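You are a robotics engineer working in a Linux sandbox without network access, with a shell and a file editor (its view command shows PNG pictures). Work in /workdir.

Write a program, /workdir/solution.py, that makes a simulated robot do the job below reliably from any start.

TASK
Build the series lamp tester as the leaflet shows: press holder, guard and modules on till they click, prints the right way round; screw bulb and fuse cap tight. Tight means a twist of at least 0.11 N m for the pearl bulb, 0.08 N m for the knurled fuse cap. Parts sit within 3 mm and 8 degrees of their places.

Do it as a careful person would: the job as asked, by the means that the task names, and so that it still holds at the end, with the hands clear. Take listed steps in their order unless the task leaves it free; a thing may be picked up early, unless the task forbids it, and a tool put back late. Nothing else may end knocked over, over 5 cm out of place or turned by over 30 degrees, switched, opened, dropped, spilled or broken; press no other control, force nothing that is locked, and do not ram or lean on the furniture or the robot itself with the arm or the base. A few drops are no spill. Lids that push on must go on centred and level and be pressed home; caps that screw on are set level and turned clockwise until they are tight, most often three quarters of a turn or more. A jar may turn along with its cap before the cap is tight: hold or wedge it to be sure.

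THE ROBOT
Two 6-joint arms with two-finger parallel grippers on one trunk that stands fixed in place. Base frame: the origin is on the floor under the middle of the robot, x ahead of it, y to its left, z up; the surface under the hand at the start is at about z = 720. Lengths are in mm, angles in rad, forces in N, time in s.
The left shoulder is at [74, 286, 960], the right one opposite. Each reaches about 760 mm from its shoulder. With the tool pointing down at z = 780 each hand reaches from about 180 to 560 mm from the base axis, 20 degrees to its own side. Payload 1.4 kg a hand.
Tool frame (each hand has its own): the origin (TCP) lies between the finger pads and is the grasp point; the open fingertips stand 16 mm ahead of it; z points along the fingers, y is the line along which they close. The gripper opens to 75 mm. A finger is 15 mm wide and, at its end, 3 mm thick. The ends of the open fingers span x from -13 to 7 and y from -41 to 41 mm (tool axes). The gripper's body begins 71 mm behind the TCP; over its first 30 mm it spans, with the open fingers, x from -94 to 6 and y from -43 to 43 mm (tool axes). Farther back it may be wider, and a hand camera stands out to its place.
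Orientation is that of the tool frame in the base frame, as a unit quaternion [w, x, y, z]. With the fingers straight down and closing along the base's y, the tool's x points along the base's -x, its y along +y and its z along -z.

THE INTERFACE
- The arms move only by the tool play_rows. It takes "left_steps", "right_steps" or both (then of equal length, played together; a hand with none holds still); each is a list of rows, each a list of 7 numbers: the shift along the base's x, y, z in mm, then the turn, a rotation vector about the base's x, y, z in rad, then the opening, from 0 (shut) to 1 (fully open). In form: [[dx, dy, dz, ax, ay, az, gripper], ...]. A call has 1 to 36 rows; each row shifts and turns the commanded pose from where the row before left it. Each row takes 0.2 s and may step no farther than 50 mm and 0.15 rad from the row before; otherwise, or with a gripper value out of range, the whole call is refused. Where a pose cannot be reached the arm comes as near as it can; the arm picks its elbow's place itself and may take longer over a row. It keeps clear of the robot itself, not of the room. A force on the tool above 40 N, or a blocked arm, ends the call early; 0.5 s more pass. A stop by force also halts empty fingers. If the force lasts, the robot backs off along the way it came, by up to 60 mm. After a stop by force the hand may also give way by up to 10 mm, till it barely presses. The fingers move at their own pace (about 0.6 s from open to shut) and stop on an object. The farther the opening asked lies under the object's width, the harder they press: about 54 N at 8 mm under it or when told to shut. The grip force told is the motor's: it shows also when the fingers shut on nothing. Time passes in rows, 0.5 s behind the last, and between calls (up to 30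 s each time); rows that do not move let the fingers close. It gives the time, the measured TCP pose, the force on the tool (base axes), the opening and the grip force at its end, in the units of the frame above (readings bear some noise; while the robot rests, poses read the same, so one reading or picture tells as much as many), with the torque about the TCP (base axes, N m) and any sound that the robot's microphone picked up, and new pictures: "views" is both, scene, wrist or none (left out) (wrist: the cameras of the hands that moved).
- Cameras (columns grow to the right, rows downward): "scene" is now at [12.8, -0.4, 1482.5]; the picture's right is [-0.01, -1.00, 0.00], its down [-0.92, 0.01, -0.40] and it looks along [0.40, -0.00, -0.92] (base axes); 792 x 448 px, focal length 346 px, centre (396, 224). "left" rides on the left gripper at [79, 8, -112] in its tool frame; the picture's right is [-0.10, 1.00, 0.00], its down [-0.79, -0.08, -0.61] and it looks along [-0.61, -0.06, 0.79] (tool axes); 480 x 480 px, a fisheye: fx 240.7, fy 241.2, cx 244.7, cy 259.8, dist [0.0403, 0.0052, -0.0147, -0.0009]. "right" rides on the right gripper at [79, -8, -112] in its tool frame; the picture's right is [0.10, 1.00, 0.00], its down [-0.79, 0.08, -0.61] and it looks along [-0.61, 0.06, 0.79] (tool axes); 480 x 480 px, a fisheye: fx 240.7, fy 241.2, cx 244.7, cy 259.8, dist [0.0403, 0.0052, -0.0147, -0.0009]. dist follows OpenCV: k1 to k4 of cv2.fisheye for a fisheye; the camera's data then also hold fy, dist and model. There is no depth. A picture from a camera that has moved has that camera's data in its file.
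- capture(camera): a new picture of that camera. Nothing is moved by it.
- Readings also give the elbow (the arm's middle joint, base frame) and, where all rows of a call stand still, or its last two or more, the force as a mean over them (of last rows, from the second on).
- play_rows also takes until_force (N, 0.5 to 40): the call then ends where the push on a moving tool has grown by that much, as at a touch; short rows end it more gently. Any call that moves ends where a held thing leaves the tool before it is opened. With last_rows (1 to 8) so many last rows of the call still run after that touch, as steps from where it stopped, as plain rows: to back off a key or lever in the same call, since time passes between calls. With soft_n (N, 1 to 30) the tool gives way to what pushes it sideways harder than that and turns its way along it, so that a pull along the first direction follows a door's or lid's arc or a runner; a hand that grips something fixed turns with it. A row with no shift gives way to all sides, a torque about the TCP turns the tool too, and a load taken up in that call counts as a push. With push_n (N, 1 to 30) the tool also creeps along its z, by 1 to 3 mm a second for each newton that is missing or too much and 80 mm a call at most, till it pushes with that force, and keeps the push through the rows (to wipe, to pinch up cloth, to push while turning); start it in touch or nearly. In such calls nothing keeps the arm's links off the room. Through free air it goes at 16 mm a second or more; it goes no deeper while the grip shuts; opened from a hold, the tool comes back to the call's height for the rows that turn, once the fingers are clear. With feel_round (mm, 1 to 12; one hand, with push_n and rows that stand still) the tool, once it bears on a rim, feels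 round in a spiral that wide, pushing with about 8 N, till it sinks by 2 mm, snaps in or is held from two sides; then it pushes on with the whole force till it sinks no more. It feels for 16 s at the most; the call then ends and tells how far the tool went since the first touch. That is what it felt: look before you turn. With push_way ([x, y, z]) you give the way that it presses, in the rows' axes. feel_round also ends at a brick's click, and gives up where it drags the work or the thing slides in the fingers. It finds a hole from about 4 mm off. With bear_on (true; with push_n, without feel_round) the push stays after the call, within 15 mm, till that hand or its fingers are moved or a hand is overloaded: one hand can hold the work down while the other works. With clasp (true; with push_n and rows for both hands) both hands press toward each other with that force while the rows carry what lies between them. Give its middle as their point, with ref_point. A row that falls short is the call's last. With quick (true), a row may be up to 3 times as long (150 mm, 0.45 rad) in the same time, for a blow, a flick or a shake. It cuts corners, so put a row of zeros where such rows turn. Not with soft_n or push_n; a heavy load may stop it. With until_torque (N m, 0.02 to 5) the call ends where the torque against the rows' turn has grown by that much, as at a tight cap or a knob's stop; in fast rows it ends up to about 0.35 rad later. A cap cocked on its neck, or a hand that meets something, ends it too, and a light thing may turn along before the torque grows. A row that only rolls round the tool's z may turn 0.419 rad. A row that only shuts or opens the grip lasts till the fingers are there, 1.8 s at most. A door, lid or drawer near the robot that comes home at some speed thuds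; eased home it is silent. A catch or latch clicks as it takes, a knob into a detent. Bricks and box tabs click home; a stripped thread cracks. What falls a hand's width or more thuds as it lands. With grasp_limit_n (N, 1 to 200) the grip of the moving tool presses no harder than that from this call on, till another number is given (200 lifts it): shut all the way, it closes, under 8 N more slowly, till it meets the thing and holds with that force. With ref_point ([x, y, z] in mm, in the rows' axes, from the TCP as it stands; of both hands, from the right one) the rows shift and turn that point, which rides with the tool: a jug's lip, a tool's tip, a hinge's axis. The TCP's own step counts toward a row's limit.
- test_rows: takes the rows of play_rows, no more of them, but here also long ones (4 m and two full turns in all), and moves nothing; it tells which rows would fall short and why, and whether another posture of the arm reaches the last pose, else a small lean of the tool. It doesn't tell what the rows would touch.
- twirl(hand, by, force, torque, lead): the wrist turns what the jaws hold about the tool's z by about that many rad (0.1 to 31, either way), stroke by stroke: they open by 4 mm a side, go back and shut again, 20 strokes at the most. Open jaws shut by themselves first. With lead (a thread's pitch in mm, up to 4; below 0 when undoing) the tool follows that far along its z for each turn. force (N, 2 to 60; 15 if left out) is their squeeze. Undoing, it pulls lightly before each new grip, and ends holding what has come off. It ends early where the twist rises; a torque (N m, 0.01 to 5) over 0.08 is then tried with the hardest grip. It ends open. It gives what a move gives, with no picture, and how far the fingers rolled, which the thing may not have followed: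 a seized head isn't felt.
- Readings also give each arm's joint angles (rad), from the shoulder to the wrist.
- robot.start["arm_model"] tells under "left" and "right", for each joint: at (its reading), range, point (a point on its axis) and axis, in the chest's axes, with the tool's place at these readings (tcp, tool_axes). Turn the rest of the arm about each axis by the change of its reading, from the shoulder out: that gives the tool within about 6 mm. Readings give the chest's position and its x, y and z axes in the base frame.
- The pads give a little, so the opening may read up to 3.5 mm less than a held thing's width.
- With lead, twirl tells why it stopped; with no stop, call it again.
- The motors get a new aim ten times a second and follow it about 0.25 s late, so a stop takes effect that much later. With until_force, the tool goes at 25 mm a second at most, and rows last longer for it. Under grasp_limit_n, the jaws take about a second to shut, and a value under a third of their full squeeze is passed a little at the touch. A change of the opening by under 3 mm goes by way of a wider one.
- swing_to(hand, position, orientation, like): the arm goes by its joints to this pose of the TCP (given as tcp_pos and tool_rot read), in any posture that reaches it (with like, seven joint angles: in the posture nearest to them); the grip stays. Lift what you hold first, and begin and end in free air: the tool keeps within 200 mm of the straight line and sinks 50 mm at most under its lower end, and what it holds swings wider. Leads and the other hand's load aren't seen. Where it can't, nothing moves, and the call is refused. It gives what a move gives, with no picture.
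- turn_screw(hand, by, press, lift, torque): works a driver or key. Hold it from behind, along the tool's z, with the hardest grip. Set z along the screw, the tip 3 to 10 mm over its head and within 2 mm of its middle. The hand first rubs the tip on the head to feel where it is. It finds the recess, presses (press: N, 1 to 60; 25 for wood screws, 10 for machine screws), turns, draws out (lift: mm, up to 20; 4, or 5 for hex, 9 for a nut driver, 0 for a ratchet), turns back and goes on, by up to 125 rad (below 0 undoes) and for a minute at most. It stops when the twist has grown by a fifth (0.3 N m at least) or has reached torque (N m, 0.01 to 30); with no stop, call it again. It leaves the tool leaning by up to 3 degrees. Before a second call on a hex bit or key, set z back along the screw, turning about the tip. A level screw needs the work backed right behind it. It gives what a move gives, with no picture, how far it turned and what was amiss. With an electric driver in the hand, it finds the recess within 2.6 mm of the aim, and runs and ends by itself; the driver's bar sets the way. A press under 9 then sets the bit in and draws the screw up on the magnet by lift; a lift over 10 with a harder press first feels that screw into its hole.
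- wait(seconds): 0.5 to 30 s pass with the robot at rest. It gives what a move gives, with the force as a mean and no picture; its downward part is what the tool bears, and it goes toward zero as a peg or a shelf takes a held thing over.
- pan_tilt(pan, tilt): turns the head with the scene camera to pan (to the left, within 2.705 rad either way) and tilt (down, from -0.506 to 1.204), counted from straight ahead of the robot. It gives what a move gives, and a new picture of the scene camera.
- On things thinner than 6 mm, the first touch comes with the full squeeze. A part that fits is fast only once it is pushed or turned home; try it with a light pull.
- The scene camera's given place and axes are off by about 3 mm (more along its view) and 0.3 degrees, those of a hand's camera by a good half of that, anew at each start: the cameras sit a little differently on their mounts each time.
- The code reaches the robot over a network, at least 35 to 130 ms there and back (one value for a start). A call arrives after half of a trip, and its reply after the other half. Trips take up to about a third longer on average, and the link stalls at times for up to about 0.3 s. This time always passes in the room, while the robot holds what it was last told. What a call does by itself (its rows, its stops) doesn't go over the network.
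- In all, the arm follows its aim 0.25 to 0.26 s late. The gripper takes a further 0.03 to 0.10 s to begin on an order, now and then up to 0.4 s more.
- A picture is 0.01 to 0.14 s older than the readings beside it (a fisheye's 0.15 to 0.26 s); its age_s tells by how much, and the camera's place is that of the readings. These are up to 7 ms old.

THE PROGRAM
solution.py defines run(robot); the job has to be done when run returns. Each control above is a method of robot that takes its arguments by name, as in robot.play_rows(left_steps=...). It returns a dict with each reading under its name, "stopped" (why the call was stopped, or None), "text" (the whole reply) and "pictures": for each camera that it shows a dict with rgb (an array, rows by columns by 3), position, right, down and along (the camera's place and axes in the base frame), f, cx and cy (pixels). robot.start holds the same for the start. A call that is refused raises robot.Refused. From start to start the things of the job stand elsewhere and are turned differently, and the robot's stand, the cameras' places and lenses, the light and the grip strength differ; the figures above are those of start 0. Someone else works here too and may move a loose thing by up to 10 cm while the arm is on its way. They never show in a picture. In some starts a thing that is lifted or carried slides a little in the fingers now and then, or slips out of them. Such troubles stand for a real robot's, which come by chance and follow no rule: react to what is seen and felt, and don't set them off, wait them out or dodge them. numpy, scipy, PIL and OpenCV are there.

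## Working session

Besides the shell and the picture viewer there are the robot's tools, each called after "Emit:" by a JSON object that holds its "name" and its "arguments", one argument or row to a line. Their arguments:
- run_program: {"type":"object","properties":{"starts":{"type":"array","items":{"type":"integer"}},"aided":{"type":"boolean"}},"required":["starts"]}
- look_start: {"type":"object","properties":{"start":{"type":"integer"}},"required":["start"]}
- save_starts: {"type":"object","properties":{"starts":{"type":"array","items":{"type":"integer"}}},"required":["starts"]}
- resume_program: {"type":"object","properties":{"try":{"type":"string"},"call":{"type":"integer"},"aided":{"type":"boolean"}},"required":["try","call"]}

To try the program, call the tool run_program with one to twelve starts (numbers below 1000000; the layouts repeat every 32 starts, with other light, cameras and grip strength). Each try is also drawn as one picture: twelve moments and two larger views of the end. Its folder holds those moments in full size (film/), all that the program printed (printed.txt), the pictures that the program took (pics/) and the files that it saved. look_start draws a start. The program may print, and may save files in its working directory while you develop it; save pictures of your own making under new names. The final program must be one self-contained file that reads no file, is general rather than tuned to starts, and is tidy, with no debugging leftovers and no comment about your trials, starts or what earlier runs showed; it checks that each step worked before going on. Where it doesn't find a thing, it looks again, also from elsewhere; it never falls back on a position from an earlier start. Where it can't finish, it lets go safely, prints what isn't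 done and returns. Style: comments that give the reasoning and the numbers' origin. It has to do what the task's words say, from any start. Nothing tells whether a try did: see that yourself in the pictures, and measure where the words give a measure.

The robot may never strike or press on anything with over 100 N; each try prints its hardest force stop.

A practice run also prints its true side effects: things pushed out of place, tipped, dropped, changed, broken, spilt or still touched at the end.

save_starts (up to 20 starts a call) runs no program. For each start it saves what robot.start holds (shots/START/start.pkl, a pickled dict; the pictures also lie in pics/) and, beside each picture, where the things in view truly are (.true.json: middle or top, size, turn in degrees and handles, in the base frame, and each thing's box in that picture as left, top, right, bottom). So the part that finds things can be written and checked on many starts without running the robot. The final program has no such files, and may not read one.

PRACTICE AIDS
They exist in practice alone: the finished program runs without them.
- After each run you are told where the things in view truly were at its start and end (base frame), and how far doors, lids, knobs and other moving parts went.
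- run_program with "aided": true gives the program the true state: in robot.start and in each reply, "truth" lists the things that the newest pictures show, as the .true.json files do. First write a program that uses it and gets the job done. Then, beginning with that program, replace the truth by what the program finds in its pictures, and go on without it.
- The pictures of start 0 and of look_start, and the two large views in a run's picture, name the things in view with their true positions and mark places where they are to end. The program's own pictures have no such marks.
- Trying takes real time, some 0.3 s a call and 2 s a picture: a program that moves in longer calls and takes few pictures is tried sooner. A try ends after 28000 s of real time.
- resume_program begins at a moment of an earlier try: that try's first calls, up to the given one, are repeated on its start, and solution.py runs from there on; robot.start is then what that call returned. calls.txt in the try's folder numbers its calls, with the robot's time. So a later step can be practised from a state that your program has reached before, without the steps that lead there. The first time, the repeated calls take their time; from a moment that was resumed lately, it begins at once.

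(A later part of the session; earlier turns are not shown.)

```bash
cd /workdir; cat src/p5_bench.py src/p6_arm.py
```

```text
# --------------------------------------------------------------------------------- the bench

class Bench:
    """What is known of the things on the table, and the ways of finding them in pictures."""

    def __init__(self):
        self.rig = Rig()
        self.table_shade = {}       # for each hand's camera
        self.found = []             # the landmarks that have been seen
        self.fitted = []            # the parts that are in the case
        self.entered = {}           # for one that is in its mouth but not yet fast: its height over the seat
        self.loose = {}             # the poses of those that stand or lie about
        self.let_down = []          # (part, place) where a close look did not find it

    def shape(self, landmark):
        if landmark != 'case':
            return {'left pad': PAD + [PAD_HOLE], 'right pad': PAD, 'leaflet': LEAFLET}[landmark]
        shape = CASE + [FUSE_TUBE]
        for part in PARTS:
            if part in self.fitted:
                shape += placed(part.shape, pose(part.seat))
            elif part.hole:
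                shape.append(mark(part.hole, part.seat[:2] + (0,), 'dark'))
        return shape

    def fixtures(self, but=None):
        return [solid for name in self.found if name != but for solid in placed(self.shape(name), self.rig.landmark(name))]

    def parts(self, but=None):
        poses = {**self.loose, **{part: up(self.seat(part), height) for part, height in self.entered.items()}}
        return [solid for part, T in poses.items() if part is not but for solid in placed(part.shape, T)]

    def seat(self, part):
        return self.rig.landmark('case') @ pose(part.seat)

    def at_mouth(self, part, T):
        return np.hypot(*gap(T, self.seat(part))[:2]) < 15

    def rise(self, part, T):
        """How far the part at pose T must go straight up to be well free."""
        return 10 + (part.mouth + part.over if self.at_mouth(part, T) else part.sunk)

    def floor(self, points):
        """The height of the table, pad or panel under each point."""
        height = np.full(points.shape[:-1], TABLE)
        for name in set(self.found) - {'leaflet'}:
            T = self.rig.landmark(name)
            height[self.shape(name)[0].distance(carry(inv(T), points) * [1, 1, 0] - Z) < 0] = T[2, 3]
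        return height

    def sight(self, view, name, least=.4):
        """Fits a landmark near where it is expected, if at least that share of it is in sight."""
        view.camera = self.rig.camera(view.hand, view.joints)
        shape, guess, cov = self.shape(name), self.rig.landmark(name), self.rig.expect(view, name)
        view = view.without(self.parts() + (self.fixtures(but=name) if name == 'leaflet' else []))
        scenery = self.fixtures(but=name) if 'pad' in name else ()
        if view.sees(view.edges(shape, guess, scenery)[1]).sum() < least * len(view.edges(shape, guess)[1]) + 20:
            return Fit(guess)
        shifts = [np.arange(-n, n + 1) * 16 for n in np.minimum(np.sqrt(np.diag(cov)[:2]) // 7, 2)]
        return best_fit(view, shape, guess, cov, [pose(shift) @ guess for shift in grid(*shifts).reshape(-1, 3)], scenery, 7)

    def track(self, view, name, least=.4):
        """Learns from the landmark if the view shows it where it is expected.  Returns its pose in that view, or None."""
        found = self.sight(view, name, least)
        if found.score < .75:
            return None
        seen = inv(view.camera) @ found.pose
        self.rig.learn(view, name, found)
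        return view.camera @ seen

    def rough_place(self, views, masks, name, places, yaws):
        """The pose at which the landmark's face best covers the masks, with a margin round it that doesn't."""
        def votes(points):
            pixels = [view.project(points) for view in views]
            # A miss weighs three hits, or poses that put more of it in sight would win.
            return sum(view.sees(p) * (4. * sample(mask, p, cv2.INTER_NEAREST) - 3) for view, mask, p in zip(views, masks, pixels))
        face = self.shape(name)[0]
        inside = carry(face.frame, grid(*(np.linspace(-.45, .45, 6) * size for size in face.size)).reshape(-1, 3))
        margin = carry(face.frame, outline(tuple(np.add(face.size, 36)), sum(face.size) / 14)[0])
        places = places[votes(places + inside.mean(0)) > 0]
        if not len(places):
            return None
        merits = np.array([votes(places[:, None] + carry(turn(Z * yaw), inside)).mean(1)
                           - votes(places[:, None] + carry(turn(Z * yaw), margin)).mean(1) for yaw in yaws])
        yaw, place = np.unravel_index(merits.argmax(), merits.shape)
        return pose(places[place], rot(Z * yaws[yaw]))

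    def find_landmarks(self, views):
        """Finds the case, the pads beside it and the leaflet behind it, and calibrates the arms on them."""
        for hand in set(SIDE) - set(self.table_shade):
            pixels = [(view, view.project(grid(range(250, 700, 10), range(-480, 481, 10), TABLE)))
                      for view in views if view.hand == hand]
            self.table_shade[hand] = np.median(np.vstack([sample(view.shades, p)[view.sees(p)] for view, p in pixels]), 0)
        self.found = []
        for name in LANDMARKS:
            x, y, _ = self.rig.landmark('case')[:3, 3]
            xs, ys, height, most = {'case': ((330, 720), (-350, 350), PANEL, 45),
                                    'left pad': ((280, 720), (y + 150, 600), PAD_TOP['left pad'], 45),
                                    'right pad': ((280, 720), (-600, y - 150), PAD_TOP['right pad'], 45),
                                    'leaflet': ((x + 70, x + 350), (y - 300, y + 300), TABLE, 24)}[name]
            if name == 'leaflet':           # it has the wall's colour, but is full of drawings
                masks = [view.busy for view in views]
                open_views = [view.without(self.fixtures()) for view in views]
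            else:
                masks = [view.colours(self.table_shade[view.hand])[self.shape(name)[0].colour] for view in views]
                open_views = views
            places = grid(np.arange(*xs, 12), np.arange(*ys, 12), height).reshape(-1, 3)
            T = self.rough_place(open_views, masks, name, places, np.radians(np.arange(-most, most + 1, 4)))
            if T is None:
                continue
            self.rig.put(name, T)
            if name == 'leaflet':           # it is only kept clear of, so its best picture will do
                found, view = max(((self.sight(view, name), view) for view in views), key=lambda pair: pair[0].score)
                if found.score > .6:
                    self.rig.learn(view, name, found)
                self.found.append(name)
                continue
            # The fullest views come first; the others get a second turn once those have narrowed things down.
            waiting = sorted(views, key=lambda view: -view.sees(view.edges(self.shape(name), T)[1]).sum())
            for least in (.6, .35):
                waiting = [view for view in waiting if self.track(view, name, least) is None]
            if len(waiting) < len(views):
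                self.found.append(name)
            for view in views:
                view.camera = self.rig.camera(view.hand, view.joints)

    @lru_cache(8)
    def study(self, view):
        """Masks of the view: where it shows the table, a pad or the panel, how much something stands out from
        those, and for each colour, where it may belong to a part.
        """
        # The table reaches some 350 and 600 mm from the case; what lies far from the camera is too small to tell.
        table = grid(range(-330, 331, 20), range(-580, 581, 20), TABLE - PANEL) + self.rig.landmark('case')[:3, 3]
        surface = view.silhouette(table[np.linalg.norm(table - view.camera[:3, 3], axis=-1) < 520]).astype(np.uint8)
        for number, name in enumerate(reversed(self.found), 2):     # the leaflet stands behind the rest
            shape = placed(self.shape(name), self.rig.landmark(name))
            surface[view.silhouette(hull(shape[:2]), 5)] = 0
            if name != 'leaflet':
                surface[view.silhouette(carry(shape[0].frame, outline(tuple(np.subtract(shape[0].size, 12)), 10)[0]))] = number
            for solid in shape[len(CASE if name == 'case' else PAD):]:      # holes and fittings
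                surface[view.silhouette(solid.hull(), 3)] = 0
        surface *= view.free
        odd = np.zeros(surface.shape, np.float32)
        for number in set(np.unique(surface)) - {0}:
            odd[surface == number] = view.stand_out(surface == number)
        possible = spread((odd > .3) | (surface == 0), 3)
        return surface > 0, odd, {name: mask * possible for name, mask in view.colours(self.table_shade[view.hand]).items()}

    def spots(self, views, colour):
        """Places 30 mm apart at which most views show something unknown of this colour."""
        points = grid(np.arange(210, 750, 3), np.arange(-570, 570, 3))
        points[..., 2] = self.floor(points)
        seen = filled = 0
        for view in views:
            plain, odd, colours = self.study(view)
            pixels = view.project(points + 6 * Z)
            clear = sample(view.without(self.parts(), 6).free * plain, pixels, cv2.INTER_NEAREST)
            seen += clear
            filled += clear * sample(spread(colours[colour] * (odd > .7), 5), pixels, cv2.INTER_NEAREST)
        active = filled > .7 * seen
        tiles, counts = np.unique(np.c_[np.argwhere(active) // 10, points[active][:, 2]], axis=0, return_counts=True)
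        return [np.r_[points[int(i) * 10, int(j) * 10, :2] + 13.5, z] for i, j, z in tiles[counts > 2]]

    def match(self, views, part, T, scenery, slack):
        """Slides the part about pose T.  Returns the best share of its edges that has an edge of the
        picture on it and the right colour inside, and where that is.
        """
        shifts = grid(*[np.arange(-slack, slack + 1, 3)] * 2)
        middle, total, weight = carry(T, part.middle), 0, 0
        for view in views:
            _, pixels, normals, names = view.edges(part.shape, T, scenery)
            slide = view.project(middle + shifts) - view.project(middle)
            slide, on, inside = (p.round().astype(int) @ [1, view.free.shape[1]]        # indices into a flat picture
                                 for p in (slide[..., None, :], pixels, pixels - 1.5 * normals))
            way = np.round(np.arctan2(normals[:, 1], normals[:, 0]) * 8 / np.pi).astype(int) % 8
            free = view.free.take(slide + on, mode='clip')
            hits = view.strokes.take(slide + on + way * view.free.size, mode='clip') * free
            for name in set(names):
                hits[..., names == name] *= self.study(view)[2][name].take(slide + inside[names == name], mode='clip')
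            total += hits.sum(-1) / 100 / (len(pixels) + 1)
            weight += free.sum(-1) / (len(pixels) + 1)
        merit = total / (weight + .25)          # what is barely in sight must not win by luck
        best = np.unravel_index(merit.argmax(), merit.shape)
        return merit[best], pose(shifts[best]) @ T

    def guesses(self, views, part, poses, slack):
        """Tries poses of the part that lie close together.  Returns for each: merit, pose, views and scenery."""
        place = carry(poses[0], part.middle) + 5 * Z
        scenery = [solid for solid in self.fixtures() + self.parts() if solid.distance(place) < 80]
        views = [view for view in views if view.sees(view.project(place)) and not hidden(scenery, place, view.camera[:3, 3])]
        views = sorted(views, key=lambda view: np.linalg.norm(view.camera[:3, 3] - place))[:3]
        return [self.match(views, part, T, scenery, slack) + (views, scenery) for T in poses if views]

    def refine(self, views, part, T, scenery):
        """Fits the part in each view.  Returns the share of all edge points that fit, and the best pose."""
        options = []
        # A fallen part may lean on something, but that has to fit clearly better than lying flat.
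        for rise, tilt, trust in ((2, .01, 1), (4, .15, .87))[:1 if T[2, 2] > .999 else 2]:
            cov = doubt([4, 4, rise, tilt, tilt, .15])
            fits = [fit(view, part.shape, T, cov, (5, 4, 3, 2), scenery=scenery, spacing=2) for view in views]
            good = [found.score * found.count for found in fits]
            options.append((trust * sum(good) / (sum(found.count for found in fits) + 10), fits[np.argmax(good)].pose))
        return max(options, key=lambda option: option[0])

    def trust(self, views, part, T):
        """Clutter fits any small shape.  A true part stands out from what it is on, and has a bare band round it."""
        shares = np.array([[.04, .2], [.02, .1]])       # where little of either shows, it counts as filled by a fifth
        for view in views:
            plain, odd, _ = self.study(view)
            plain = plain & (view.without(self.parts()).free > 0)
            body = np.any([view.silhouette(solid.hull()) for solid in placed(part.shape, T)], 0)
            for share, mask in zip(shares, (body, spread(body, 25) > spread(body, 7))):
                share += np.array([odd[mask & plain].sum(), np.sum(mask & plain)]) / (mask.sum() + 1)
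        filled, spilt = shares[:, 0] / shares[:, 1]
        return filled * (1 - spilt) ** 2

    def search(self, views, part, tumbled=False, last=None):
        """Looks for the part, round its last pose if that is given.  Returns how sure the best find is, and its pose."""
        def weight(T, views):
            """It has likely stayed upright and where it was; a find that has misled before counts less."""
            stayed = last is not None and np.linalg.norm(carry(T, part.middle) - carry(last, part.middle)) < 10
            misled = sum(other is part and np.linalg.norm(place - T[:3, 3]) < 15 for other, place in self.let_down)
            return self.trust(views, part, T) * (.87 + .13 * T[2, 2]) * 1.4 ** stayed * .7 ** misled

        def near(place):
            return last is None or np.hypot(*(place - carry(last, part.middle))[:2]) < 140
        self.loose.pop(part, None)
        stances, seat, fixtures = part.stances(15, tumbled), self.seat(part), placed(self.shape('case'), self.rig.landmark('case'))
        core = part.middle + np.multiply.outer([0, .3, .6], hull(part.shape) - part.middle)
        guesses = []
        for spot in filter(near, self.spots(views, part.shape[0].colour)):
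            if spot[2] < PANEL - 5 or tumbled:
                in_pad = [pose(-Z * part.sunk)] if part.sunk and TABLE + 5 < spot[2] < PANEL - 5 else []
                guesses += self.guesses(views, part, pose(spot) @ np.array(stances + in_pad), 21)
        guesses = [guess for guess in guesses if distance(fixtures, carry(guess[1], core)).min() > -1]
        if last is not None:
            guesses += self.guesses(views, part, [last], 6)
        if tumbled and near(seat[:3, 3]):           # it may be stuck in its mouth, level or cocked
            tilts = [rot(Z * k * np.pi / 6) @ X * tilt for k in range(12) for tilt in part.cocks] + [0 * X]
            guesses += self.guesses(views, part, [up(seat, share * part.mouth) @ turn(tilt) for share in (1, .5) for tilt in tilts], 12)
        distinct = []
        for merit, T, nearest, scenery in sorted(guesses, key=lambda guess: -guess[0]):
            if len(distinct) == 100:
                break
            if not any(alike(T, other[1], 8, .4) for other in distinct):
                distinct.append((merit * weight(T, nearest), T, nearest, scenery))
        finds = [(0, None)]
        for promise, T, nearest, scenery in sorted(distinct, key=lambda guess: -guess[0])[:8]:
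            if 1.2 * promise > max(sure for sure, _ in finds):
                share, T = self.refine(nearest, part, T, scenery)
                finds.append((share * self.match(nearest, part, T, scenery, 3)[0] * weight(T, nearest), T))
        return max(finds, key=lambda find: find[0])

    def depth(self, view, part, seat):
        """How high the view shows the part over its seat; None if it is not in its mouth."""
        starts = [up(seat, height) for height in np.arange(0, part.mouth + 1, 4)]
        found = best_fit(view, part.shape, seat, doubt([.4, .4, 8, .004, .004, .01]), starts, self.fixtures())
        # An empty hole has edges enough for a fit, but not the part's colours inside them.
        merit = self.match([view], part, found.pose, self.fixtures(), 0)[0]
        #@ dbg('check', part, found.pose, f'{found.score:.2f}/{found.count} merit {merit:.2f} {g6(gap(found.pose, seat))}')
        height = gap(found.pose, seat)[2]
        return height if found.score * merit > .24 and height < part.mouth - 3 else None    # parts give over 0.3, holes under 0.2

    def contrast(self, view, part, T):
        """By how much the part's print at pose T is lighter where it should be than opposite there."""
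        pixels = view.project(carry(T, np.array(part.light) * np.array([[[1, 1, 1]], [[-1, -1, 1]]])))
        light, dark = sample(view.shades, pixels)[..., 0]
        return np.mean((light - dark) * view.sees(pixels).all(0))

    def turn_right(self, view, part, T):
        """The upright part's pose, turned half round if its print says so."""
        poses = [fit(view, part.shape, T @ turn(Z * yaw), doubt([2, 2, 2, .01, .01, .05]), (3, 2, 2)).pose for yaw in (0, np.pi)]
        return max(poses, key=lambda T: self.contrast(view, part, T))


# ---------------------------------------------------------------------------------- the arms

OPEN = 75.
# Measured on the arms, joint by joint: the stiffness (N m a rad), how far a moving joint trails
# its aim, and a dying shake that is just wide enough to break each joint's friction.
STIFFNESS = np.array([80, 80, 80, 10, 10, 10.])
LAG = np.array([4, 13, 9.5, 8.5, 8, 7]) / 1000
SHAKE = np.outer([1.5, 1.5, -1.3, -1.3, 1.1, 1.1, -.9, -.9, .7, .7, 0], [4.9, 14, -7, 7, 7, 7]) / 1000


def room(joints):
    """How far the joints stay from their limits; negative where they are beyond them or NaN."""
    return np.nan_to_num(np.minimum(joints - JOINT_LOW, JOINT_HIGH - joints).min(-1), nan=-1)


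class Arm:
    """One arm: its readings, and moves that make up for its soft and sticking joints."""

    def __init__(self, robot, hand, rig):
        self.robot, self.hand, self.rig = robot, hand, rig
        self.reading = robot.start
        self.aim = self.joints              # where the joints would stand without friction
        self.adrift = np.ones(6, bool)      # the joints whose aim is only a guess
        self.opening = OPEN
        self.part = self.held = None        # the part in the fingers, and its pose in the tool's frame
        self.gripped = 0.                   # how wide that part read when it was taken
        self.clicked = False
        self.set_fingers(OPEN)
        rig.mounts[hand] = fit_mount(self.look(), OPEN)

    @property
    def joints(self):
        w, x, y, z = self.reading[self.hand + '_tool_rot']
        return inverse(self.hand, pose(self.reading[self.hand + '_tcp_pos'], Rotation.from_quat([x, y, z, w]).as_matrix()))

    @property
    def width(self):
        return self.reading[self.hand + '_grip_width']

    @property
    def pose(self):
        return self.pose_at(self.joints)

    @property
    def load(self):
        """The held part's shape, where it is now."""
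        return placed(self.part.shape, self.pose @ self.held) if self.part else []

    def pose_at(self, joints):
        return self.rig.tool(self.hand, joints)

    def solve(self, T):
        return self.rig.solve(self.hand, T)

    def raised(self, T, height):
        """T lifted straight up, and leant outward about its origin if it would be out of reach."""
        outward = unit((T[:3, 3] - shoulder(self.hand)) * [1, 1, 0])
        leant = np.array([nudge(T, np.r_[Z * height, np.cross(outward, Z) * tilt]) for tilt in np.arange(0, .7, .02)])
        return leant[np.minimum(room(self.solve(leant)), .15).argmax()]

    def play(self, path, still=1, views='none', **options):
        """Aims the joints along the path.  Returns whether the robot played it to its end."""
        steps = []
        for joints in path:
            step = gap(forward(self.hand, joints), forward(self.hand, self.aim))
            count = int(max(np.linalg.norm(step[:3]) / 45, np.linalg.norm(step[3:]) / .14)) + 1     # a row's limits
            steps += [step / count] * count
            self.aim = joints
        rows = [[*map(float, step), float(min(1, self.opening / OPEN))] for step in steps + [np.zeros(6)] * still]
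        for first in range(0, len(rows), 36):
            options[self.hand + '_steps'] = rows[first:first + 36]
            try:
                self.reading = self.robot.play_rows(views=views, **options)
            except self.robot.Refused as refusal:
                self.aim, self.adrift = self.joints, np.ones(6, bool)
                raise Trouble(f'a move was refused ({refusal})') from refusal
            self.clicked |= any(line.startswith('heard') and 'snap' in line for line in self.reading['text'].split('\n'))
            stopped = self.reading['stopped']
            if stopped:                     # the robot now aims at the pose it has
                self.aim, self.adrift = self.joints, np.ones(6, bool)
            if self.part and ('left the tool' in (stopped or '') or self.width < self.gripped - 3.5):
                name, self.part = self.part.name, None
                raise Trouble(f'the {name} slipped out of the fingers')
            if stopped:
                return False
        return True

    def line(self, start, T, pace=1.):
        """Joints, row by row, that take the tool straight from those at start to pose T."""
        end = self.solve(T)
        if room(end) < -.02:
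            raise Trouble('a pose is out of reach')
        A = forward(self.hand, start)
        step = gap(forward(self.hand, end), A)
        count = int(max(np.linalg.norm(step[:3]) / 30, np.linalg.norm(step[3:]) / .1, abs(end - start).max() / .12) / pace) + 1
        shares = np.arange(1, count + 1) / count
        blend = start + np.outer(shares, end - start)
        straight = inverse(self.hand, np.array([pose(A[:3, 3] + share * step[:3], forward(self.hand, joints)[:3, :3])
                                                for share, joints in zip(shares, blend)]))
        return straight if room(straight).min() > -.02 else blend

    def follow(self, path, free=True, **options):
        """Takes the joints along the path, each aimed ahead by its lag.  free: nothing is touched."""
        start = self.joints
        lead, aims = self.aim - start, []
        for joints, step in zip(path, np.diff(np.vstack([start, path]), axis=0)):
            lead = lead + np.minimum(abs(step) / .003, 1) * (LAG * np.sign(step) - lead)
            aims.append(joints + lead)
        done = self.play(aims, **options)
        if done and free:
            if not alike(self.pose, self.pose_at(path[-1]), 35, .15):
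                return False
            # A joint that has moved trails by its lag; what it missed beyond that is sag.
            moved = (abs(self.joints - start) > .012) & (abs(lead) > .9 * LAG)
            self.aim = self.aim + moved * np.where(self.adrift, 1, .4) * (self.joints - path[-1])
            self.adrift &= ~moved
        return done

    def move(self, *poses, pace=1., free=True):
        path = [self.joints]
        for T in poses:
            path += list(self.line(path[-1], T, pace))
        if not self.follow(path[1:], free) and free:
            raise Trouble(f'the {self.hand} arm did not get there ({self.reading["stopped"] or "it fell short"})')

    def bearing(self, joints, force):
        """The aim that makes the arm at these joints bear straight down with this force.

        Just aiming the tool lower would also push it sideways, as the wrist is softer than the rest.
        """
        return joints - jacobian(self.hand, joints + self.rig.errors(self.hand)[0])[2] / 1000 * force / STIFFNESS

    def shake(self, T, force=0):
        return self.play(self.bearing(self.solve(T), force) + SHAKE)

    def land(self, T, within):
        """Comes to rest close to T.  A sticking joint can't make small steps, but settles near its aim when shaken."""
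        if not alike(T, self.pose, 8, .03):
            self.move(T, pace=.7)
        foot = self.held if self.part else pose()
        for _ in range(4):
            if alike(T @ foot, self.pose @ foot, (within, within, 1.8), .012):
                break
            if self.shake(T):
                self.aim = self.aim + np.where(self.adrift, 1, .5) * (self.joints - self.aim)
                self.adrift[:] = False

    def push(self, force):
        return self.play(np.linspace(self.aim, self.bearing(self.joints, force), 5)[1:], still=2)

    def set_fingers(self, opening, **options):
        self.part, self.opening = None, opening
        self.play([], still=2, **options)

    def look(self):
        """A picture with the arm at rest; one taken on the move would be older than the readings."""
        for _ in range(4):
            before = self.joints
            self.play([], views='wrist')
            if abs(self.joints - before).max() < .004:
                break
        opening = max(self.width, 14)       # or the fingers' masks would cover the thin fuse
        return View(self.reading['pictures'][self.hand], self.hand, self.joints, opening, self.rig)
```

```bash
cd /workdir; cat src/p7_plan.py
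```

```text
# ---------------------------------------------------------------------------------- planning

PAD_MIDDLE = np.array([1.5, 0, 10.5])       # 5.5 mm from a finger's end and from both its edges
SPARE = 14.                                 # by how much the fingers open wider than a part
REGRIP = 3.                                 # the cost of setting a part down and taking it anew


def gripper_points():
    """Points on the shut gripper, in the tool's frame; the fourth column is -1 or 1 on a finger.

    The fingers, the camera and the wrist's motor were measured in the other hand's pictures.
    """
    points = [(x, side * y, z, side) for side in (-1, 1)
              for z, back in ((16, -4), (9, -10), (2, -16), (-9, -25), (-21, -35), (-40, -55), (-57, -90))
              for x in np.linspace(back, 7, int((7 - back) / (9 - z / 4)) + 2) for y in (0, 3 + (16 - z) * .31)]
    points += [(x, y, z, 0) for x in (-94, -60, -27, 8) for y in (-43, -14, 14, 43) for z in (-71, -101)]
    points += [(x, y, z, 0) for x in (50, 77, 99) for y in (-19, 19) for z in (-111, -133)]
    points += [(x - 44, y, z, 0) for x, y, _ in outline((192,), 40)[0] for z in (-145, -210)]
    return np.array(points)


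GRIPPER = gripper_points()
# Away from the fingertips the gripper's shape and place are less sure, so it keeps up to 8 mm more off.
MARGIN = np.clip((9 - GRIPPER[:, 2]) / 8, 0, 8)


def gripper(T, opening):
    """The gripper's points for an array of tool poses and openings."""
    points = GRIPPER[:, :3] + np.multiply.outer(np.asarray(opening) / 2, np.outer(GRIPPER[:, 3], Y))
    return points @ T[..., :3, :3].swapaxes(-1, -2) + T[..., None, :3, 3]


def clearance(obstacles, points, margin=0):
    """For each set of points: how far it stays from the obstacles and the table."""
    middle = points.mean((0, 1))
    radius = np.linalg.norm(points - middle, axis=-1).max()
    near = [solid for solid in obstacles if solid.distance(middle) < radius + 25]
    return (np.minimum(distance(near, points), points[..., 2] - TABLE) - margin).min(-1)


@lru_cache(None)
def grips(part):
    """The ways to hold a part: tool poses in its frame, its widths there, and their costs.

    The fingers always close across the part's axis, on two flats or on a diameter.
    """
    found = []
    for rank, (low, high, widths) in enumerate(part.holds):
        for quarter, pitch, back in itertools.product(range(max(1, 4 // len(part.symmetry))), np.arange(-30, 30) * np.pi / 30, (0, 5)):
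            corner = 5.5 * (abs(np.cos(pitch)) + abs(np.sin(pitch)))
            height = low + corner if abs(pitch) < np.pi / 2 else high - corner
            # Holding it 5 mm short keeps the fingertips off the table when a thin part lies there.
            grip = turn(Z * quarter * np.pi / 2) @ tool((-back * np.sign(pitch), 0, height), 0, pitch) @ pose(-PAD_MIDDLE)
            width = widths[-1 + quarter % 2]
            if distance(part.shape, gripper(grip, width + 1.5)).min() > 0:
                found.append((grip, width, rank + back / 5))
    return [np.array(column) for column in zip(*found)]


class Planner:
    """Chooses hands, grips, places for a change of grip, and ways through the air."""

    def __init__(self, bench, arms):
        self.bench, self.arms = bench, arms
        self.failed = []        # the tool's poses at which a grip on the present part has failed

    def obstacles(self, but):
        return self.bench.fixtures() + self.bench.parts(but)

    def costs(self, arm, part, T, tools, widths, seated=False, least=0):
        """What it costs to hold the part at pose T, for each of its symmetric turns and each tool pose in its frame."""
        tools = T @ part.symmetry[:, None] @ tools
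        joints = arm.solve(tools)
        slack = np.minimum(room(joints), room(arm.solve(up(tools, self.bench.rise(part, T)))))
        tilt, slope = np.arccos(np.clip(-tools[..., 2, 2], -1, 1)), tools[..., 2, 1]
        # An upright tool sees and feels best, and a stretched elbow wavers; both count most at the seat.
        cost = (2.5 if seated else 1) * (tilt ** 2 + .8 * np.fmax(0, -.4 - joints[..., 2]) ** 2)
        cost += 5 * slope ** 2 + (np.maximum(0, .3 - slack) / .2) ** 2
        possible = (slack > .03 + least / 100) & (tilt < 1.15) & (abs(slope) < .4)
        cost[~possible] = np.inf
        if possible.any():
            opening = np.minimum(np.broadcast_to(widths, cost.shape)[possible] + SPARE, OPEN)
            clear = clearance(self.obstacles(part), gripper(tools[possible], opening), MARGIN)
            cost[possible] += np.where(clear > least, (np.maximum(0, 1.5 - clear) / 2) ** 2, np.inf)
        return cost

    def grip_costs(self, part, T, seated=False):
        """The costs for each arm, symmetric turn and grip."""
        tools, widths, own = grips(part)
        return np.array([self.costs(arm, part, T, tools, widths, seated) + own / 2 for arm in self.arms])

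    def stops(self, part, tumbled):
        """Poses on free places of the table, in easy reach, at which the part could be set down."""
        places = grid(range(320, 521, 20), range(-440, 441, 20), TABLE).reshape(-1, 3)
        places = places[distance(self.obstacles(part), places + 8 * Z) > 60]
        spots = {tuple(min(places, key=lambda place: np.hypot(place[0] - 340, place[1] - y))) for y in (-300, -120, 0, 120, 300)}
        return [pose(spot) @ T for spot in sorted(spots) for T in part.stances(30, tumbled)]

    def prospects(self, part, tumbled):
        """The stops, the cost of getting the part home from each, and the same for each arm and grip
        by way of a stop and straight.  A print can be read only on an upright part, so one that has
        a print goes straight home only from there.
        """
        stops = self.stops(part, tumbled)
        at_stops = np.array([self.grip_costs(part, T).min(1) for T in stops])
        straight = self.grip_costs(part, self.bench.seat(part), seated=True).min(1)
        ready = np.array([upright(T) or not part.light for T in stops])[:, None, None]
        by_stop = np.full_like(straight, np.inf)
        for _ in range(4):
            from_stops = REGRIP + (at_stops + np.minimum(by_stop, np.where(ready, straight, np.inf))).min((1, 2))
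            by_stop = (at_stops + from_stops[:, None, None]).min(0)
        return stops, from_stops, by_stop, straight

    def pick(self, part):
        """The arm, the tool's pose in the part's frame, and the part's width, for picking it up."""
        T = self.bench.loose[part]
        _, _, onward, straight = self.prospects(part, not upright(T))
        if upright(T) or not part.light:
            onward = np.minimum(onward, straight)
        total = self.grip_costs(part, T) + onward[:, None]
        tools = T @ part.symmetry[:, None] @ grips(part)[0]
        for arm, costs in zip(self.arms, total):
            # Among equals it keeps to the posture that it has; the camera should see the part; what failed is avoided.
            costs += .1 * np.nan_to_num(abs(arm.solve(tools) - arm.joints).max(-1))
            costs += hidden(self.obstacles(part), carry(T, part.middle), (tools @ mount(arm.hand))[..., :3, 3])
            costs += sum(abs(tools - failed)[..., :3, :3].max((-1, -2)) < .3 for failed in self.failed)
        if np.isinf(total.min()):
            raise Trouble(f'no grip gets the {part.name} home from where it is')
        arm, spin, grip = np.unravel_index(total.argmin(), total.shape)
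        return self.arms[arm], part.symmetry[spin] @ grips(part)[0][grip], grips(part)[1][grip]

    def destination(self, arm, taken_at, home=True):
        """Where the held part goes next: its pose, and whether that is its seat.  Failing all else it goes back."""
        part, grip, tumbled = arm.part, inv(arm.held)[None], not upright(taken_at)
        stops, onward, _, _ = self.prospects(part, tumbled)
        options = [(T, False, cost) for T, cost in zip(stops, onward) if np.isfinite(cost)]
        options += [(self.bench.seat(part), True, 0)] * (home and not (tumbled and part.light))
        # The true grip is a little off the planned one; fingertips that touch down early do no harm.
        total = np.array([self.costs(arm, part, T, grip, arm.gripped, seated, -3)[:, 0] + cost for T, seated, cost in options])
        if not np.isfinite(total).any():
            return taken_at, False
        option, spin = np.unravel_index(total.argmin(), total.shape)
        return options[option][0] @ part.symmetry[spin], options[option][1]

    def stroke(self, part, longest):
        """The arm, grip, width and falling angles of the best stroke on a seated part, of so many 15 degree steps at most."""
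        costs = self.grip_costs(part, self.bench.seat(part), seated=True)
        options = []
        for steps in range(min(2, longest), longest + 1):
            worst = np.max([np.roll(costs, k, 1) for k in range(steps + 1)], 0) + 10 / (steps + 1)  # short ones need more regrips
            options.append((worst.min(), steps, np.unravel_index(worst.argmin(), worst.shape)))
        cost, steps, (arm, spin, grip) = min(options)
        if np.isinf(cost):
            raise Trouble(f'no hand can work on the {part.name} in its seat')
        angles = (spin - np.arange(3 * steps + 1) / 3) * 2 * np.pi / len(part.symmetry)
        return self.arms[arm], grips(part)[0][grip], grips(part)[1][grip], angles

    def route(self, arm, goal):
        """Poses that lead up, across and down to the goal, as low as leaves 20 mm of room on the way across."""
        start, step = arm.pose, gap(goal, arm.pose)
        if np.hypot(*step[:2]) < 20 and np.linalg.norm(step[3:]) < .15:
            return [goal]
        obstacles = self.obstacles(arm.part)
        load = carry(arm.held, hull(arm.part.shape)) if arm.part else np.zeros((0, 3))
        options = []
        for height in np.arange(min(start[2, 3], goal[2, 3]), 1030, 15):
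            ends = [arm.raised(T, height - T[2, 3]) if height > T[2, 3] else T for T in (start, goal)]
            if room(arm.solve(np.array(ends))).min() < -.02:
                continue
            way = np.array([ends[0]] + [arm.pose_at(joints) for joints in arm.line(arm.solve(ends[0]), ends[1], .6)])
            points = np.concatenate([gripper(way, max(arm.width, arm.opening)), [carry(T, load) for T in way]], 1)
            clear = clearance(obstacles, points).min()
            options.append((min(clear, 20) - height / 100, ends))
            if clear >= 20:
                break
        if not options:
            raise Trouble('a pose is out of reach')
        return max(options, key=lambda option: option[0])[1] + [goal]
```

```bash
cd /workdir; cat src/p8_job.py
```

```text
# ----------------------------------------------------------------------------------- the job

# For the left hand (x, y, yaw, tilt): between them these views cover its half of the table twice.
OUTLOOKS = ((370, 390, .4, 0), (550, 350, 0, .3), (520, 120, -.3, .3), (370, 90, 0, 0))
CLOSE_LOOK = 55     # this far over a grip, the fingertips are 20 mm or more over any part
SURE = .1           # from close by, parts score 0.2 to 0.7 and clutter up to 0.07


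class Job:
    def __init__(self, robot):
        self.bench = Bench()
        self.arms = [Arm(robot, hand, self.bench.rig) for hand in SIDE]
        self.planner = Planner(self.bench, self.arms)
        self.out = list(self.arms)          # the arms that are not parked
        self.surveys = 0
        self.taken_at = None                # the pose at which the held part was picked up
        self.fast = None                    # the last part that clicked or came tight

    @property
    def carrier(self):
        return next((arm for arm in self.arms if arm.part), None)

    def park(self, but=None):
        for arm in [arm for arm in self.out if arm is not but]:
            arm.move(*self.planner.route(arm, tool((300, 400 * SIDE[arm.hand], 960))))
            self.out.remove(arm)

    def travel(self, arm, goal):
        """Only one arm at a time is out, so they never meet."""
        self.park(but=arm)
        self.out = [arm]
        arm.move(*self.planner.route(arm, goal))

    def look(self, arm):
        """A picture, and the case's pose in it if that shows."""
        self.bench.rig.age(arm.hand)
        view = arm.look()
        masked = view.without(arm.load, 6)
        case = self.bench.track(masked, 'case', .15)
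        view.camera = masked.camera
        return view, case

    def survey(self, wanted):
        """Finds everything anew.  From the second time on, the wanted part may have tumbled."""
        bench, views = self.bench, []
        shift = rot(Z * 2.4 * self.surveys) @ X * 25 * (self.surveys > 0)       # other views each time
        for arm in self.arms:
            side = SIDE[arm.hand]
            for x, y, yaw, tilt in OUTLOOKS:
                outlook = tool(shift + (x, y * side, 930), yaw * side, tilt)
                self.travel(arm, arm.raised(outlook, 50 if arm.part else 0))
                bench.rig.age(arm.hand)
                views.append(arm.look().without(arm.load, 6))
        self.park()
        self.surveys += 1
        entered, bench.entered, bench.loose = bench.entered, {}, {}
        bench.find_landmarks(views)
        bench.entered = entered
        if 'case' not in bench.found:
            raise Trouble('the case is not to be seen')
        # Big parts come first, so that their edges are not taken for small ones.
        for part in sorted(PARTS, key=lambda part: -np.ptp(hull(part.shape), axis=0).prod()):
            if part not in bench.fitted + list(entered) + [arm.part for arm in self.arms]:
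                sure, T = bench.search(views, part, tumbled=part is wanted and self.surveys > 1)
                #@ dbg('survey', part, T, f'{sure:.2f}')
                if sure > .6 * SURE and not bench.at_mouth(part, T):
                    bench.loose[part] = T
                elif part is wanted and self.surveys > 1:       # its mouth hides much of it, so that takes a close look
                    bench.entered[part] = part.start

    def approach(self, part):
        """Brings a hand over the part and finds it there, or within the 10 cm by which it may have been moved."""
        bench = self.bench
        if part not in bench.loose:
            raise Trouble(f'the {part.name} is not to be seen')
        arm, grip, width = self.planner.pick(part)
        for _ in range(5):
            expected, looker = bench.loose[part], arm
            arm.opening = OPEN
            self.travel(arm, arm.raised(expected @ grip, CLOSE_LOOK))
            view, _ = self.look(arm)
            sure, T = bench.search([view], part, not upright(expected), expected)
            #@ dbg('close', part, T, f'{sure:.2f}')
            if sure < SURE:
                bench.let_down.append((part, expected[:3, 3]))
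                raise Trouble(f'the {part.name} is not where it was')
            bench.loose[part] = bench.turn_right(view, part, T) if part.light and upright(T) else T
            #@ part.light and dbg('print', part, bench.loose[part], f'{bench.contrast(view, part, bench.loose[part]):.2f}')
            arm, grip, width = self.planner.pick(part)
            if arm is looker and alike(arm.pose, arm.raised(bench.loose[part] @ grip, CLOSE_LOOK), 20, .3):
                return arm, grip, width
        raise Trouble(f'the {part.name} cannot be pinned down')

    def grasp(self, arm, part, width, squeeze):
        arm.set_fingers(0, grasp_limit_n=squeeze)
        #@ dbg('width', None, None, arm.hand, arm.width, 'tilt', round(np.degrees(np.arccos(-arm.pose[2, 2]))))
        if not -4.5 < arm.width - width < 2:                # the pads give by up to 3.5 mm
            arm.set_fingers(width + SPARE)
            self.planner.failed.append(arm.pose)
            raise Trouble(f'the fingers did not close on the {part.name}')

    def withdraw(self, arm):
        arm.move(up(arm.pose, 8), arm.raised(arm.pose, CLOSE_LOOK), pace=.6)

    def fetch(self, part):
        """Picks the part up, if a last look shows it between the fingers."""
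        bench = self.bench
        arm, grip, width = self.approach(part)
        T = bench.loose[part]
        arm.opening = width + SPARE
        arm.move(arm.raised(T @ grip, CLOSE_LOOK))
        arm.move(up(T @ grip, 10), T @ grip, pace=.5, free=False)
        view, scenery = arm.look(), bench.fixtures() + bench.parts(but=part)
        tilt = .01 if T[2, 2] > .999 else .04
        found = fit(view, part.shape, T, doubt([2, 2, 1.2, tilt, tilt, .03]), scenery=scenery, spacing=2)
        if found.count < 15:                # something hides it, so the look from above has to do
            found = Fit(T, 1)
        elif found.score < .65:             # a finger may have pushed it
            starts = [pose(shift) @ T for shift in grid((-5, 0, 5), (-5, 0, 5)).reshape(-1, 3)]
            pushed = best_fit(view, part.shape, T, doubt([5, 5, 1.2, tilt, tilt, .2]), starts, scenery)
            found = pushed if pushed.score > found.score + .1 else found
        #@ dbg('at', part, found.pose, f'{found.score:.2f}/{found.count} moved {g6(gap(found.pose, T))} arm off {g6(gap(arm.pose, found.pose @ grip))}')
        if found.score < .55:
            print(f'the {part.name} is not between the fingers; looking again')
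            self.planner.failed.append(arm.pose)
            return self.withdraw(arm)
        arm.land(found.pose @ grip, 1.8)
        held = inv(arm.pose) @ found.pose
        self.grasp(arm, part, width, part.squeeze)
        arm.part, arm.held, arm.gripped = part, held, arm.width
        self.taken_at = found.pose
        del bench.loose[part]
        arm.move(up(arm.pose, bench.rise(part, found.pose)), pace=.4)

    def inspect(self, arm, view, touched=False):
        """Measures how the held part sits in the fingers.  Returns the line of sight.

        A picture tells little along that line, so there the old figure stands unless the part has clearly slid.
        """
        guess, shape = arm.pose @ arm.held, arm.part.shape
        scenery = self.bench.fixtures() if arm.part.over else ()        # the bulb hides some of the guard
        sight = unit(guess[:3, 3] - view.camera[:3, 3])
        # A push on its foot swings it about the line between the pads.
        swing = np.r_[np.cross(arm.pose[:3, 1], guess[:3, 3] - carry(arm.pose, PAD_MIDDLE)), arm.pose[:3, 1]]
        cov = doubt([2, 2, 2, .012, .012, .015]) + np.outer(swing, swing) * (.04 if touched else .01) ** 2
        cov[:3, :3] -= np.outer(sight, sight) * (2 ** 2 - .3 ** 2)
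        found = fit(view, shape, guess, cov, (5, 3, 2, 2), scenery=scenery, spacing=2)
        if found.score < .65:
            cov = doubt([4, 1, 4, .015, .015, .015], arm.pose[:3, :3]) + np.outer(swing, swing) * .15 ** 2
            starts = [up(nudge(guess, swing * angle), -drop) for drop in (0, 5, 10) for angle in (-.15, 0, .15)]
            slid = best_fit(view, shape, guess, cov, starts, scenery)
            found = slid if slid.score > found.score + .2 else found
        #@ dbg('in hand', None, None, f'{found.score:.2f}/{found.count} {g6(gap(found.pose, guess))}')
        if found.score < .4:
            raise Trouble(f'the {arm.part.name} does not show in the fingers')
        arm.held = inv(arm.pose) @ found.pose
        return sight

    def let_go(self, arm):
        arm.push(0)
        arm.set_fingers(arm.gripped + SPARE)
        self.withdraw(arm)

    def set_down(self, arm, T):
        self.travel(arm, arm.raised(T @ inv(arm.held), arm.part.sunk + 25))
        with suppress(Trouble):             # if the picture shows nothing sure, the old figure has to do
            self.inspect(arm, self.look(arm)[0])
        goal = T @ inv(arm.held)
        arm.land(up(goal, 8), 3)
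        arm.move(up(goal, -4), pace=.3, free=False)         # the soft arm makes a newton of those 4 mm
        self.bench.loose[arm.part] = T
        self.let_go(arm)

    def insert(self, arm, T):
        """Puts the held part into its mouth: it hovers 3 mm over that till a picture shows it in line, then goes down."""
        bench, part = self.bench, arm.part
        in_case = inv(bench.rig.landmark('case')) @ T
        hover, stuck, misses = part.mouth + part.over + 3, False, 0
        self.travel(arm, arm.raised(T @ inv(arm.held), hover + 22))
        for attempt in range(30):
            view, case = self.look(arm)
            if case is None:
                raise Trouble('the case is not where it was')
            sight = self.inspect(arm, view, stuck)
            # If it keeps missing, the error is likely where the picture is blind: toward or away from the camera.
            seat = pose(unit(sight * [1, 1, 0]) * (0, 0, 1.5, -1.5, 3, -3)[misses]) @ case @ in_case
            offset = gap(arm.pose @ arm.held, seat)
            #@ dbg('STUCK' if stuck else 'offset', part, arm.pose @ arm.held, g6(offset))
            if stuck and abs(offset[2] - part.mouth) < 6 and np.linalg.norm(offset[3:5]) < .05:
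                # It stands on the rim, and that tells how far along the line of sight it is.
                arm.held = inv(arm.pose) @ pose(sight * (part.mouth - offset[2]) / sight[2]) @ arm.pose @ arm.held
                offset[2] = part.mouth
            goal = seat @ inv(arm.held)
            if stuck:
                arm.push(0)
                arm.move(up(arm.pose, 10), pace=.5, free=False)
                hover, stuck, misses = min(hover, max(offset[2], part.mouth) + 3), False, misses + 1
                if misses == 6:
                    break
            elif abs(offset[2] - hover) < 3 and np.all(abs(offset[:2]) < part.play + attempt / 40):
                stuck = not self.go_in(arm, goal)
                if not stuck:
                    return
                continue
            arm.land(up(goal, hover), .6 * part.play)
        raise Trouble(f'the {part.name} does not go into its mouth')

    def go_in(self, arm, goal):
        """Lowers the part into its mouth, and tells whether it went in.  On the rim it is shaken under a light push."""
        def below(height):
            #@ dbg('went', None, None, g6(gap(arm.pose, goal)))
            return arm.clicked or gap(arm.pose, goal)[2] < height
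        part, arm.clicked = arm.part, False
        arm.move(up(goal, part.mouth - 9), pace=.3, free=False)
        for force in (2.5, 4):
            if not below(part.mouth - 4):
                arm.shake(up(goal, part.mouth), force)
        # A thread's mouth is wide, but a part that is set on it 2 mm off its middle tips over.
        if not below(part.mouth - 4) or (part.thread and np.hypot(*gap(arm.pose, goal)[:2]) > 1.8):
            return False
        if not arm.clicked:
            arm.move(up(goal, part.start - 3), pace=.3, free=False)
        return below(max(part.mouth - 7, part.mouth / 2))

    def press_home(self, arm):
        """The catches take some 12 N.  At 35 N the robot would stop by itself."""
        for force in (8, 14, 20):
            if not arm.clicked:
                arm.push(force)
                #@ dbg('push', None, None, force, arm.clicked, arm.pose[2, 3].round(1))
        return arm.clicked

    def deliver(self, arm):
        bench, part = self.bench, arm.part
        T, seated = self.planner.destination(arm, self.taken_at)
        #@ dbg('to', None, None, seated, T[:3, 3].round(), T[2, :3].round(1))
        if not seated:
            return self.set_down(arm, T)
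        try:
            self.insert(arm, T)
            if part.press and self.press_home(arm):
                self.fast = part
        except Trouble:
            if not arm.part and bench.at_mouth(part, arm.pose @ arm.held):      # it slipped right over its mouth
                bench.entered[part] = part.start
            raise
        bench.entered[part] = part.start
        self.let_go(arm)
        self.check(arm, part)

    def check(self, arm, part):
        """Measures how deep the part sits in its mouth.  If it is home and fast, it counts as fitted."""
        bench = self.bench
        view, case = self.look(arm)
        if case is None:
            raise Trouble('the case is not where it was')
        del bench.entered[part]
        height = bench.depth(view, part, case @ pose(part.seat))
        if height is None:
            sure, T = bench.search([view], part, True, bench.seat(part))
            #@ dbg('close', part, T, f'{sure:.2f} by its mouth')
            if sure < SURE:
                raise Trouble(f'the {part.name} is not in its mouth')
            bench.loose[part] = T
        elif height < 2 and (self.fast is part or not (part.press or part.thread)):
            bench.fitted.append(part)
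        else:
            bench.entered[part] = height

    def visit(self, part, steps):
        """Brings the best hand for a stroke over a part that is in its mouth, and checks on it."""
        arm, grip, width, angles = self.planner.stroke(part, steps)
        arm.opening = width + SPARE
        self.travel(arm, arm.raised(self.bench.seat(part) @ turn(Z * angles[0]) @ grip, CLOSE_LOOK + self.bench.entered[part]))
        self.check(arm, part)
        return arm, grip, width, angles

    def press(self, part):
        """Presses a part that is in its mouth home, with the fingertips on its rim."""
        arm, grip, width, angles = self.visit(part, 0)
        if not (part.press and part in self.bench.entered):
            return
        goal = up(self.bench.seat(part) @ turn(Z * angles[0]) @ grip, self.bench.entered[part] + part.press[0] - part.holds[0][0])
        arm.set_fingers(width - part.press[1])
        arm.land(up(goal, 4), .8)
        arm.clicked = False
        arm.move(up(goal, -4), pace=.3, free=False)
        self.press_home(arm)
        self.fast = part                    # it clicked, or was pressed so firmly that it must have done so before
        arm.push(0)
        arm.move(up(arm.pose, 8), arm.raised(arm.pose, 40), pace=.6)
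        arm.set_fingers(width + SPARE)
        self.check(arm, part)

    def screw(self, part):
        """Turns the part clockwise about the upright, stroke by stroke, till a fresh grip soon meets the twist."""
        bench = self.bench
        pitch, turns, twist, squeeze = part.thread
        arm, grip, width, angles = self.visit(part, 7)
        if part not in bench.entered:
            return
        seat, height = bench.seat(part), bench.entered[part]

        def arc(angles, height):
            return arm.solve(np.array([up(seat, height) @ turn(Z * angle) @ grip for angle in angles]))
        arm.move(*(up(seat, height + rise) @ turn(Z * angles[0]) @ grip for rise in (10, 0)), pace=.5)
        for _ in range(int((turns + 1.5) * 2 * np.pi / np.ptp(angles))):
            self.grasp(arm, part, width, squeeze)
            before = arm.pose
            ran_free = arm.follow(arc(angles[1:], height - 2), free=False, until_torque=twist)
            turned = -yaw_of(arm.pose @ inv(before))
            #@ dbg('stroke', part, None, ran_free, round(turned, 2), 'of', np.ptp(angles).round(2), 'h', round(height, 1), 'w', arm.width, arm.reading[arm.hand + '_grip_force'], arm.reading[arm.hand + '_ft_torque'])
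            arm.set_fingers(width + SPARE)
            if not ran_free and turned < .5:
                self.fast = part
                break
            height = max(0, height - pitch * turned / 2 / np.pi)
            arm.follow(arc(angles[angles > angles[0] - max(turned, .1)][::-1], height))
        self.withdraw(arm)
        self.check(arm, part)

    def install(self, part):
        """Takes the next step for the part, whatever state it is in, till it is fitted."""
        for _ in range(12):
            if self.carrier:
                self.deliver(self.carrier)
            elif part not in self.bench.entered:
                self.fetch(part)
            elif part.thread:
                self.screw(part)
            else:
                self.press(part)
            if part in self.bench.fitted:
                return
        raise Trouble(f'the {part.name} does not get home')

    def build(self):
        """Fits the parts in the leaflet's order.  After any trouble it surveys the table again."""
        for part in PARTS:
            self.planner.failed = []
            for attempt in range(8):
                try:
                    if attempt or not self.surveys:
                        self.survey(part)
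                    if attempt > 1 and self.carrier:        # this grip has failed twice: take it afresh
                        self.set_down(self.carrier, self.planner.destination(self.carrier, self.taken_at, home=False)[0])
                    self.install(part)
                    print(f'the {part.name} is fitted')
                    break
                except Trouble as trouble:
                    print(f'{trouble}; looking again')
            else:
                return

    def finish(self):
        """Puts back what a hand still holds, and takes both hands clear."""
        with suppress(Trouble):
            if self.carrier:
                self.set_down(self.carrier, self.taken_at)
        with suppress(Trouble):
            self.park()
        missing = [part.name for part in PARTS if part not in self.bench.fitted]
        print(f'not done: {", ".join(missing)}' if missing else 'the lamp tester is built')


def run(robot):
    job = Job(robot)
    job.build()
    job.finish()
```

```bash
cd /workdir; for s in 96 105 107 109 110 111 123; do echo "== $s"; grep -E "STUCK|looking|stroke|mouth|fitted|to  False" runs/020_start$s/dbg.txt | grep -v "^[0-9]* t[0-9]* stroke" | cut -c1-140; grep -c stroke runs/020_start$s/dbg.txt; done
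```

```text
== 96
32 t92 to  False [ 340. -300.  720.] [0. 0. 1.] 
the voltmeter is fitted
the switch is fitted
the outlet is fitted
the fuse is fitted
the fuse cap is fitted
the lamp holder is fitted
the bulb is fitted
the guard is fitted
21
== 105
the voltmeter is fitted
the switch is fitted
the outlet is fitted
the fuse is fitted
the fuse cap is fitted
the lamp holder is fitted
a pose is out of reach; looking again
344 t825 to  False [ 340. -300.  720.] [0. 0. 1.] 
380 t923 STUCK bulb [-4.1 -1.  19.8] [-2.3  6.3  0.3] | true [ 1.  2. 16.] yaw -132 tilt 13
390 t944 STUCK bulb [-8.8 -4.6 12.7] [-1.1  1.6 -0.3] | true [-8. -3.  7.] yaw -133 tilt 17
the case is not where it was; looking again
the bulb is not where it was; looking again
466 t1162 STUCK bulb [-0.2  0.8 15. ] [-0.1  2.1  0.1] | true [ 2.  1. 11.] yaw -12 tilt 10
the bulb is fitted
the guard is fitted
24
== 107
30 t84 to  False [ 340. -300.  720.] [0. 0. 1.] 
the voltmeter is fitted
92 t223 STUCK switch [-0.6  2.4 22.5] [-0.   0.6  0.2] | true [-1.  3. 21.] yaw 1 tilt 3
the switch is fitted
the outlet is fitted
the fuse is fitted
190 t424 STUCK fuse cap [-4.7 -1.7  8.1] [-0.5  2.   0. ] | true [-4. -1.  8.] yaw -43 tilt 2
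the fuse cap is fitted
the case is not where it was; looking again
the lamp holder is fitted
the bulb is fitted
the guard is fitted
27
== 109
31 t87 to  False [ 320. -300.  720.] [0. 0. 1.] 
the voltmeter is fitted
the switch is fitted
the outlet is fitted
the fuse is fitted
180 t406 close fuse cap 0.39 by its mouth | err [0.4 2.3 4.2] yaw -12 tilt 14/8
the fuse cap is fitted
the case is not where it was; looking again
the case is not where it was; looking again
the lamp holder is fitted
the bulb is fitted
the guard is fitted
23
== 110
30 t80 to  False [320. -80. 720.] [0. 0. 1.] 
the voltmeter is fitted
the switch is fitted
the outlet is fitted
the fuse is fitted
182 t407 STUCK fuse cap [ 2.1  1.9 10.6] [ 0.4 -0.7  0.3] | true [ 1.  1. 12.] yaw 176 tilt 0
201 t451 STUCK fuse cap [ 2.8  1.5 19.3] [ 1. -2. -0.] | true [ 9.  5. 16.] yaw 176 tilt 1
217 t489 STUCK fuse cap [ 0.3  0.1 15.9] [0.1 0.2 0.1] | true [ 3.  2. 15.] yaw 176 tilt 2
231 t520 STUCK fuse cap [2.1 1.7 9.1] [ 0.7 -0.9  0.2] | true [2. 2. 8.] yaw 176 tilt 1
244 t548 STUCK fuse cap [ 1.9  0.2 16.2] [ 0.5 -0.8 -0.2] | true [ 5.  3. 16.] yaw 175 tilt 2
the fuse cap is fitted
the lamp holder is fitted
the bulb is fitted
the guard is fitted
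22
== 111
31 t85 to  False [ 340. -300.  720.] [0. 0. 1.] 
the voltmeter is fitted
the switch is fitted
the outlet is fitted
the fuse is fitted
155 t325 STUCK fuse cap [ 2.6 -0.  11.7] [-0.  -0.5  0. ] | true [ 3.  0. 12.] yaw -49 tilt 1
167 t350 STUCK fuse cap [ 0.2  0.3 19.4] [ 0.3 -1.4 -0.2] | true [ 5.  2. 16.] yaw -49 tilt 0
182 t378 close fuse cap 0.29 by its mouth | err [-0.1 -3.9  3. ] yaw 54 tilt 14/8
the fuse cap is fitted
the case is not where it was; looking again
the case is not where it was; looking again
the case is not where it was; looking again
the case is not where it was; looking again
the case is not where it was; looking again
the case is not where it was; looking again
the case is not where it was; looking again
the lamp holder is fitted
the bulb is fitted
the guard is fitted
24
== 123
the voltmeter is fitted
the switch is fitted
the outlet is fitted
the fuse is fitted
159 t349 STUCK fuse cap [-2.6 -1.7 10.6] [-0.   0.5 -0. ] | true [-4. -3. 11.] yaw -156 tilt 2
171 t374 STUCK fuse cap [ 3.7  1.5 18.8] [ 0.7 -1.1  0.3] | true [ 9.  8. 16.] yaw -156 tilt 0
184 t403 STUCK fuse cap [ 1.4 -0.1 17.1] [-0.5  0.5  0.1] | true [ 4.  3. 16.] yaw -156 tilt 1
the fuse cap is fitted
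the case is not where it was; looking again
the case is not where it was; looking again
the lamp holder is fitted
the bulb is fitted
the guard is fitted
22
```

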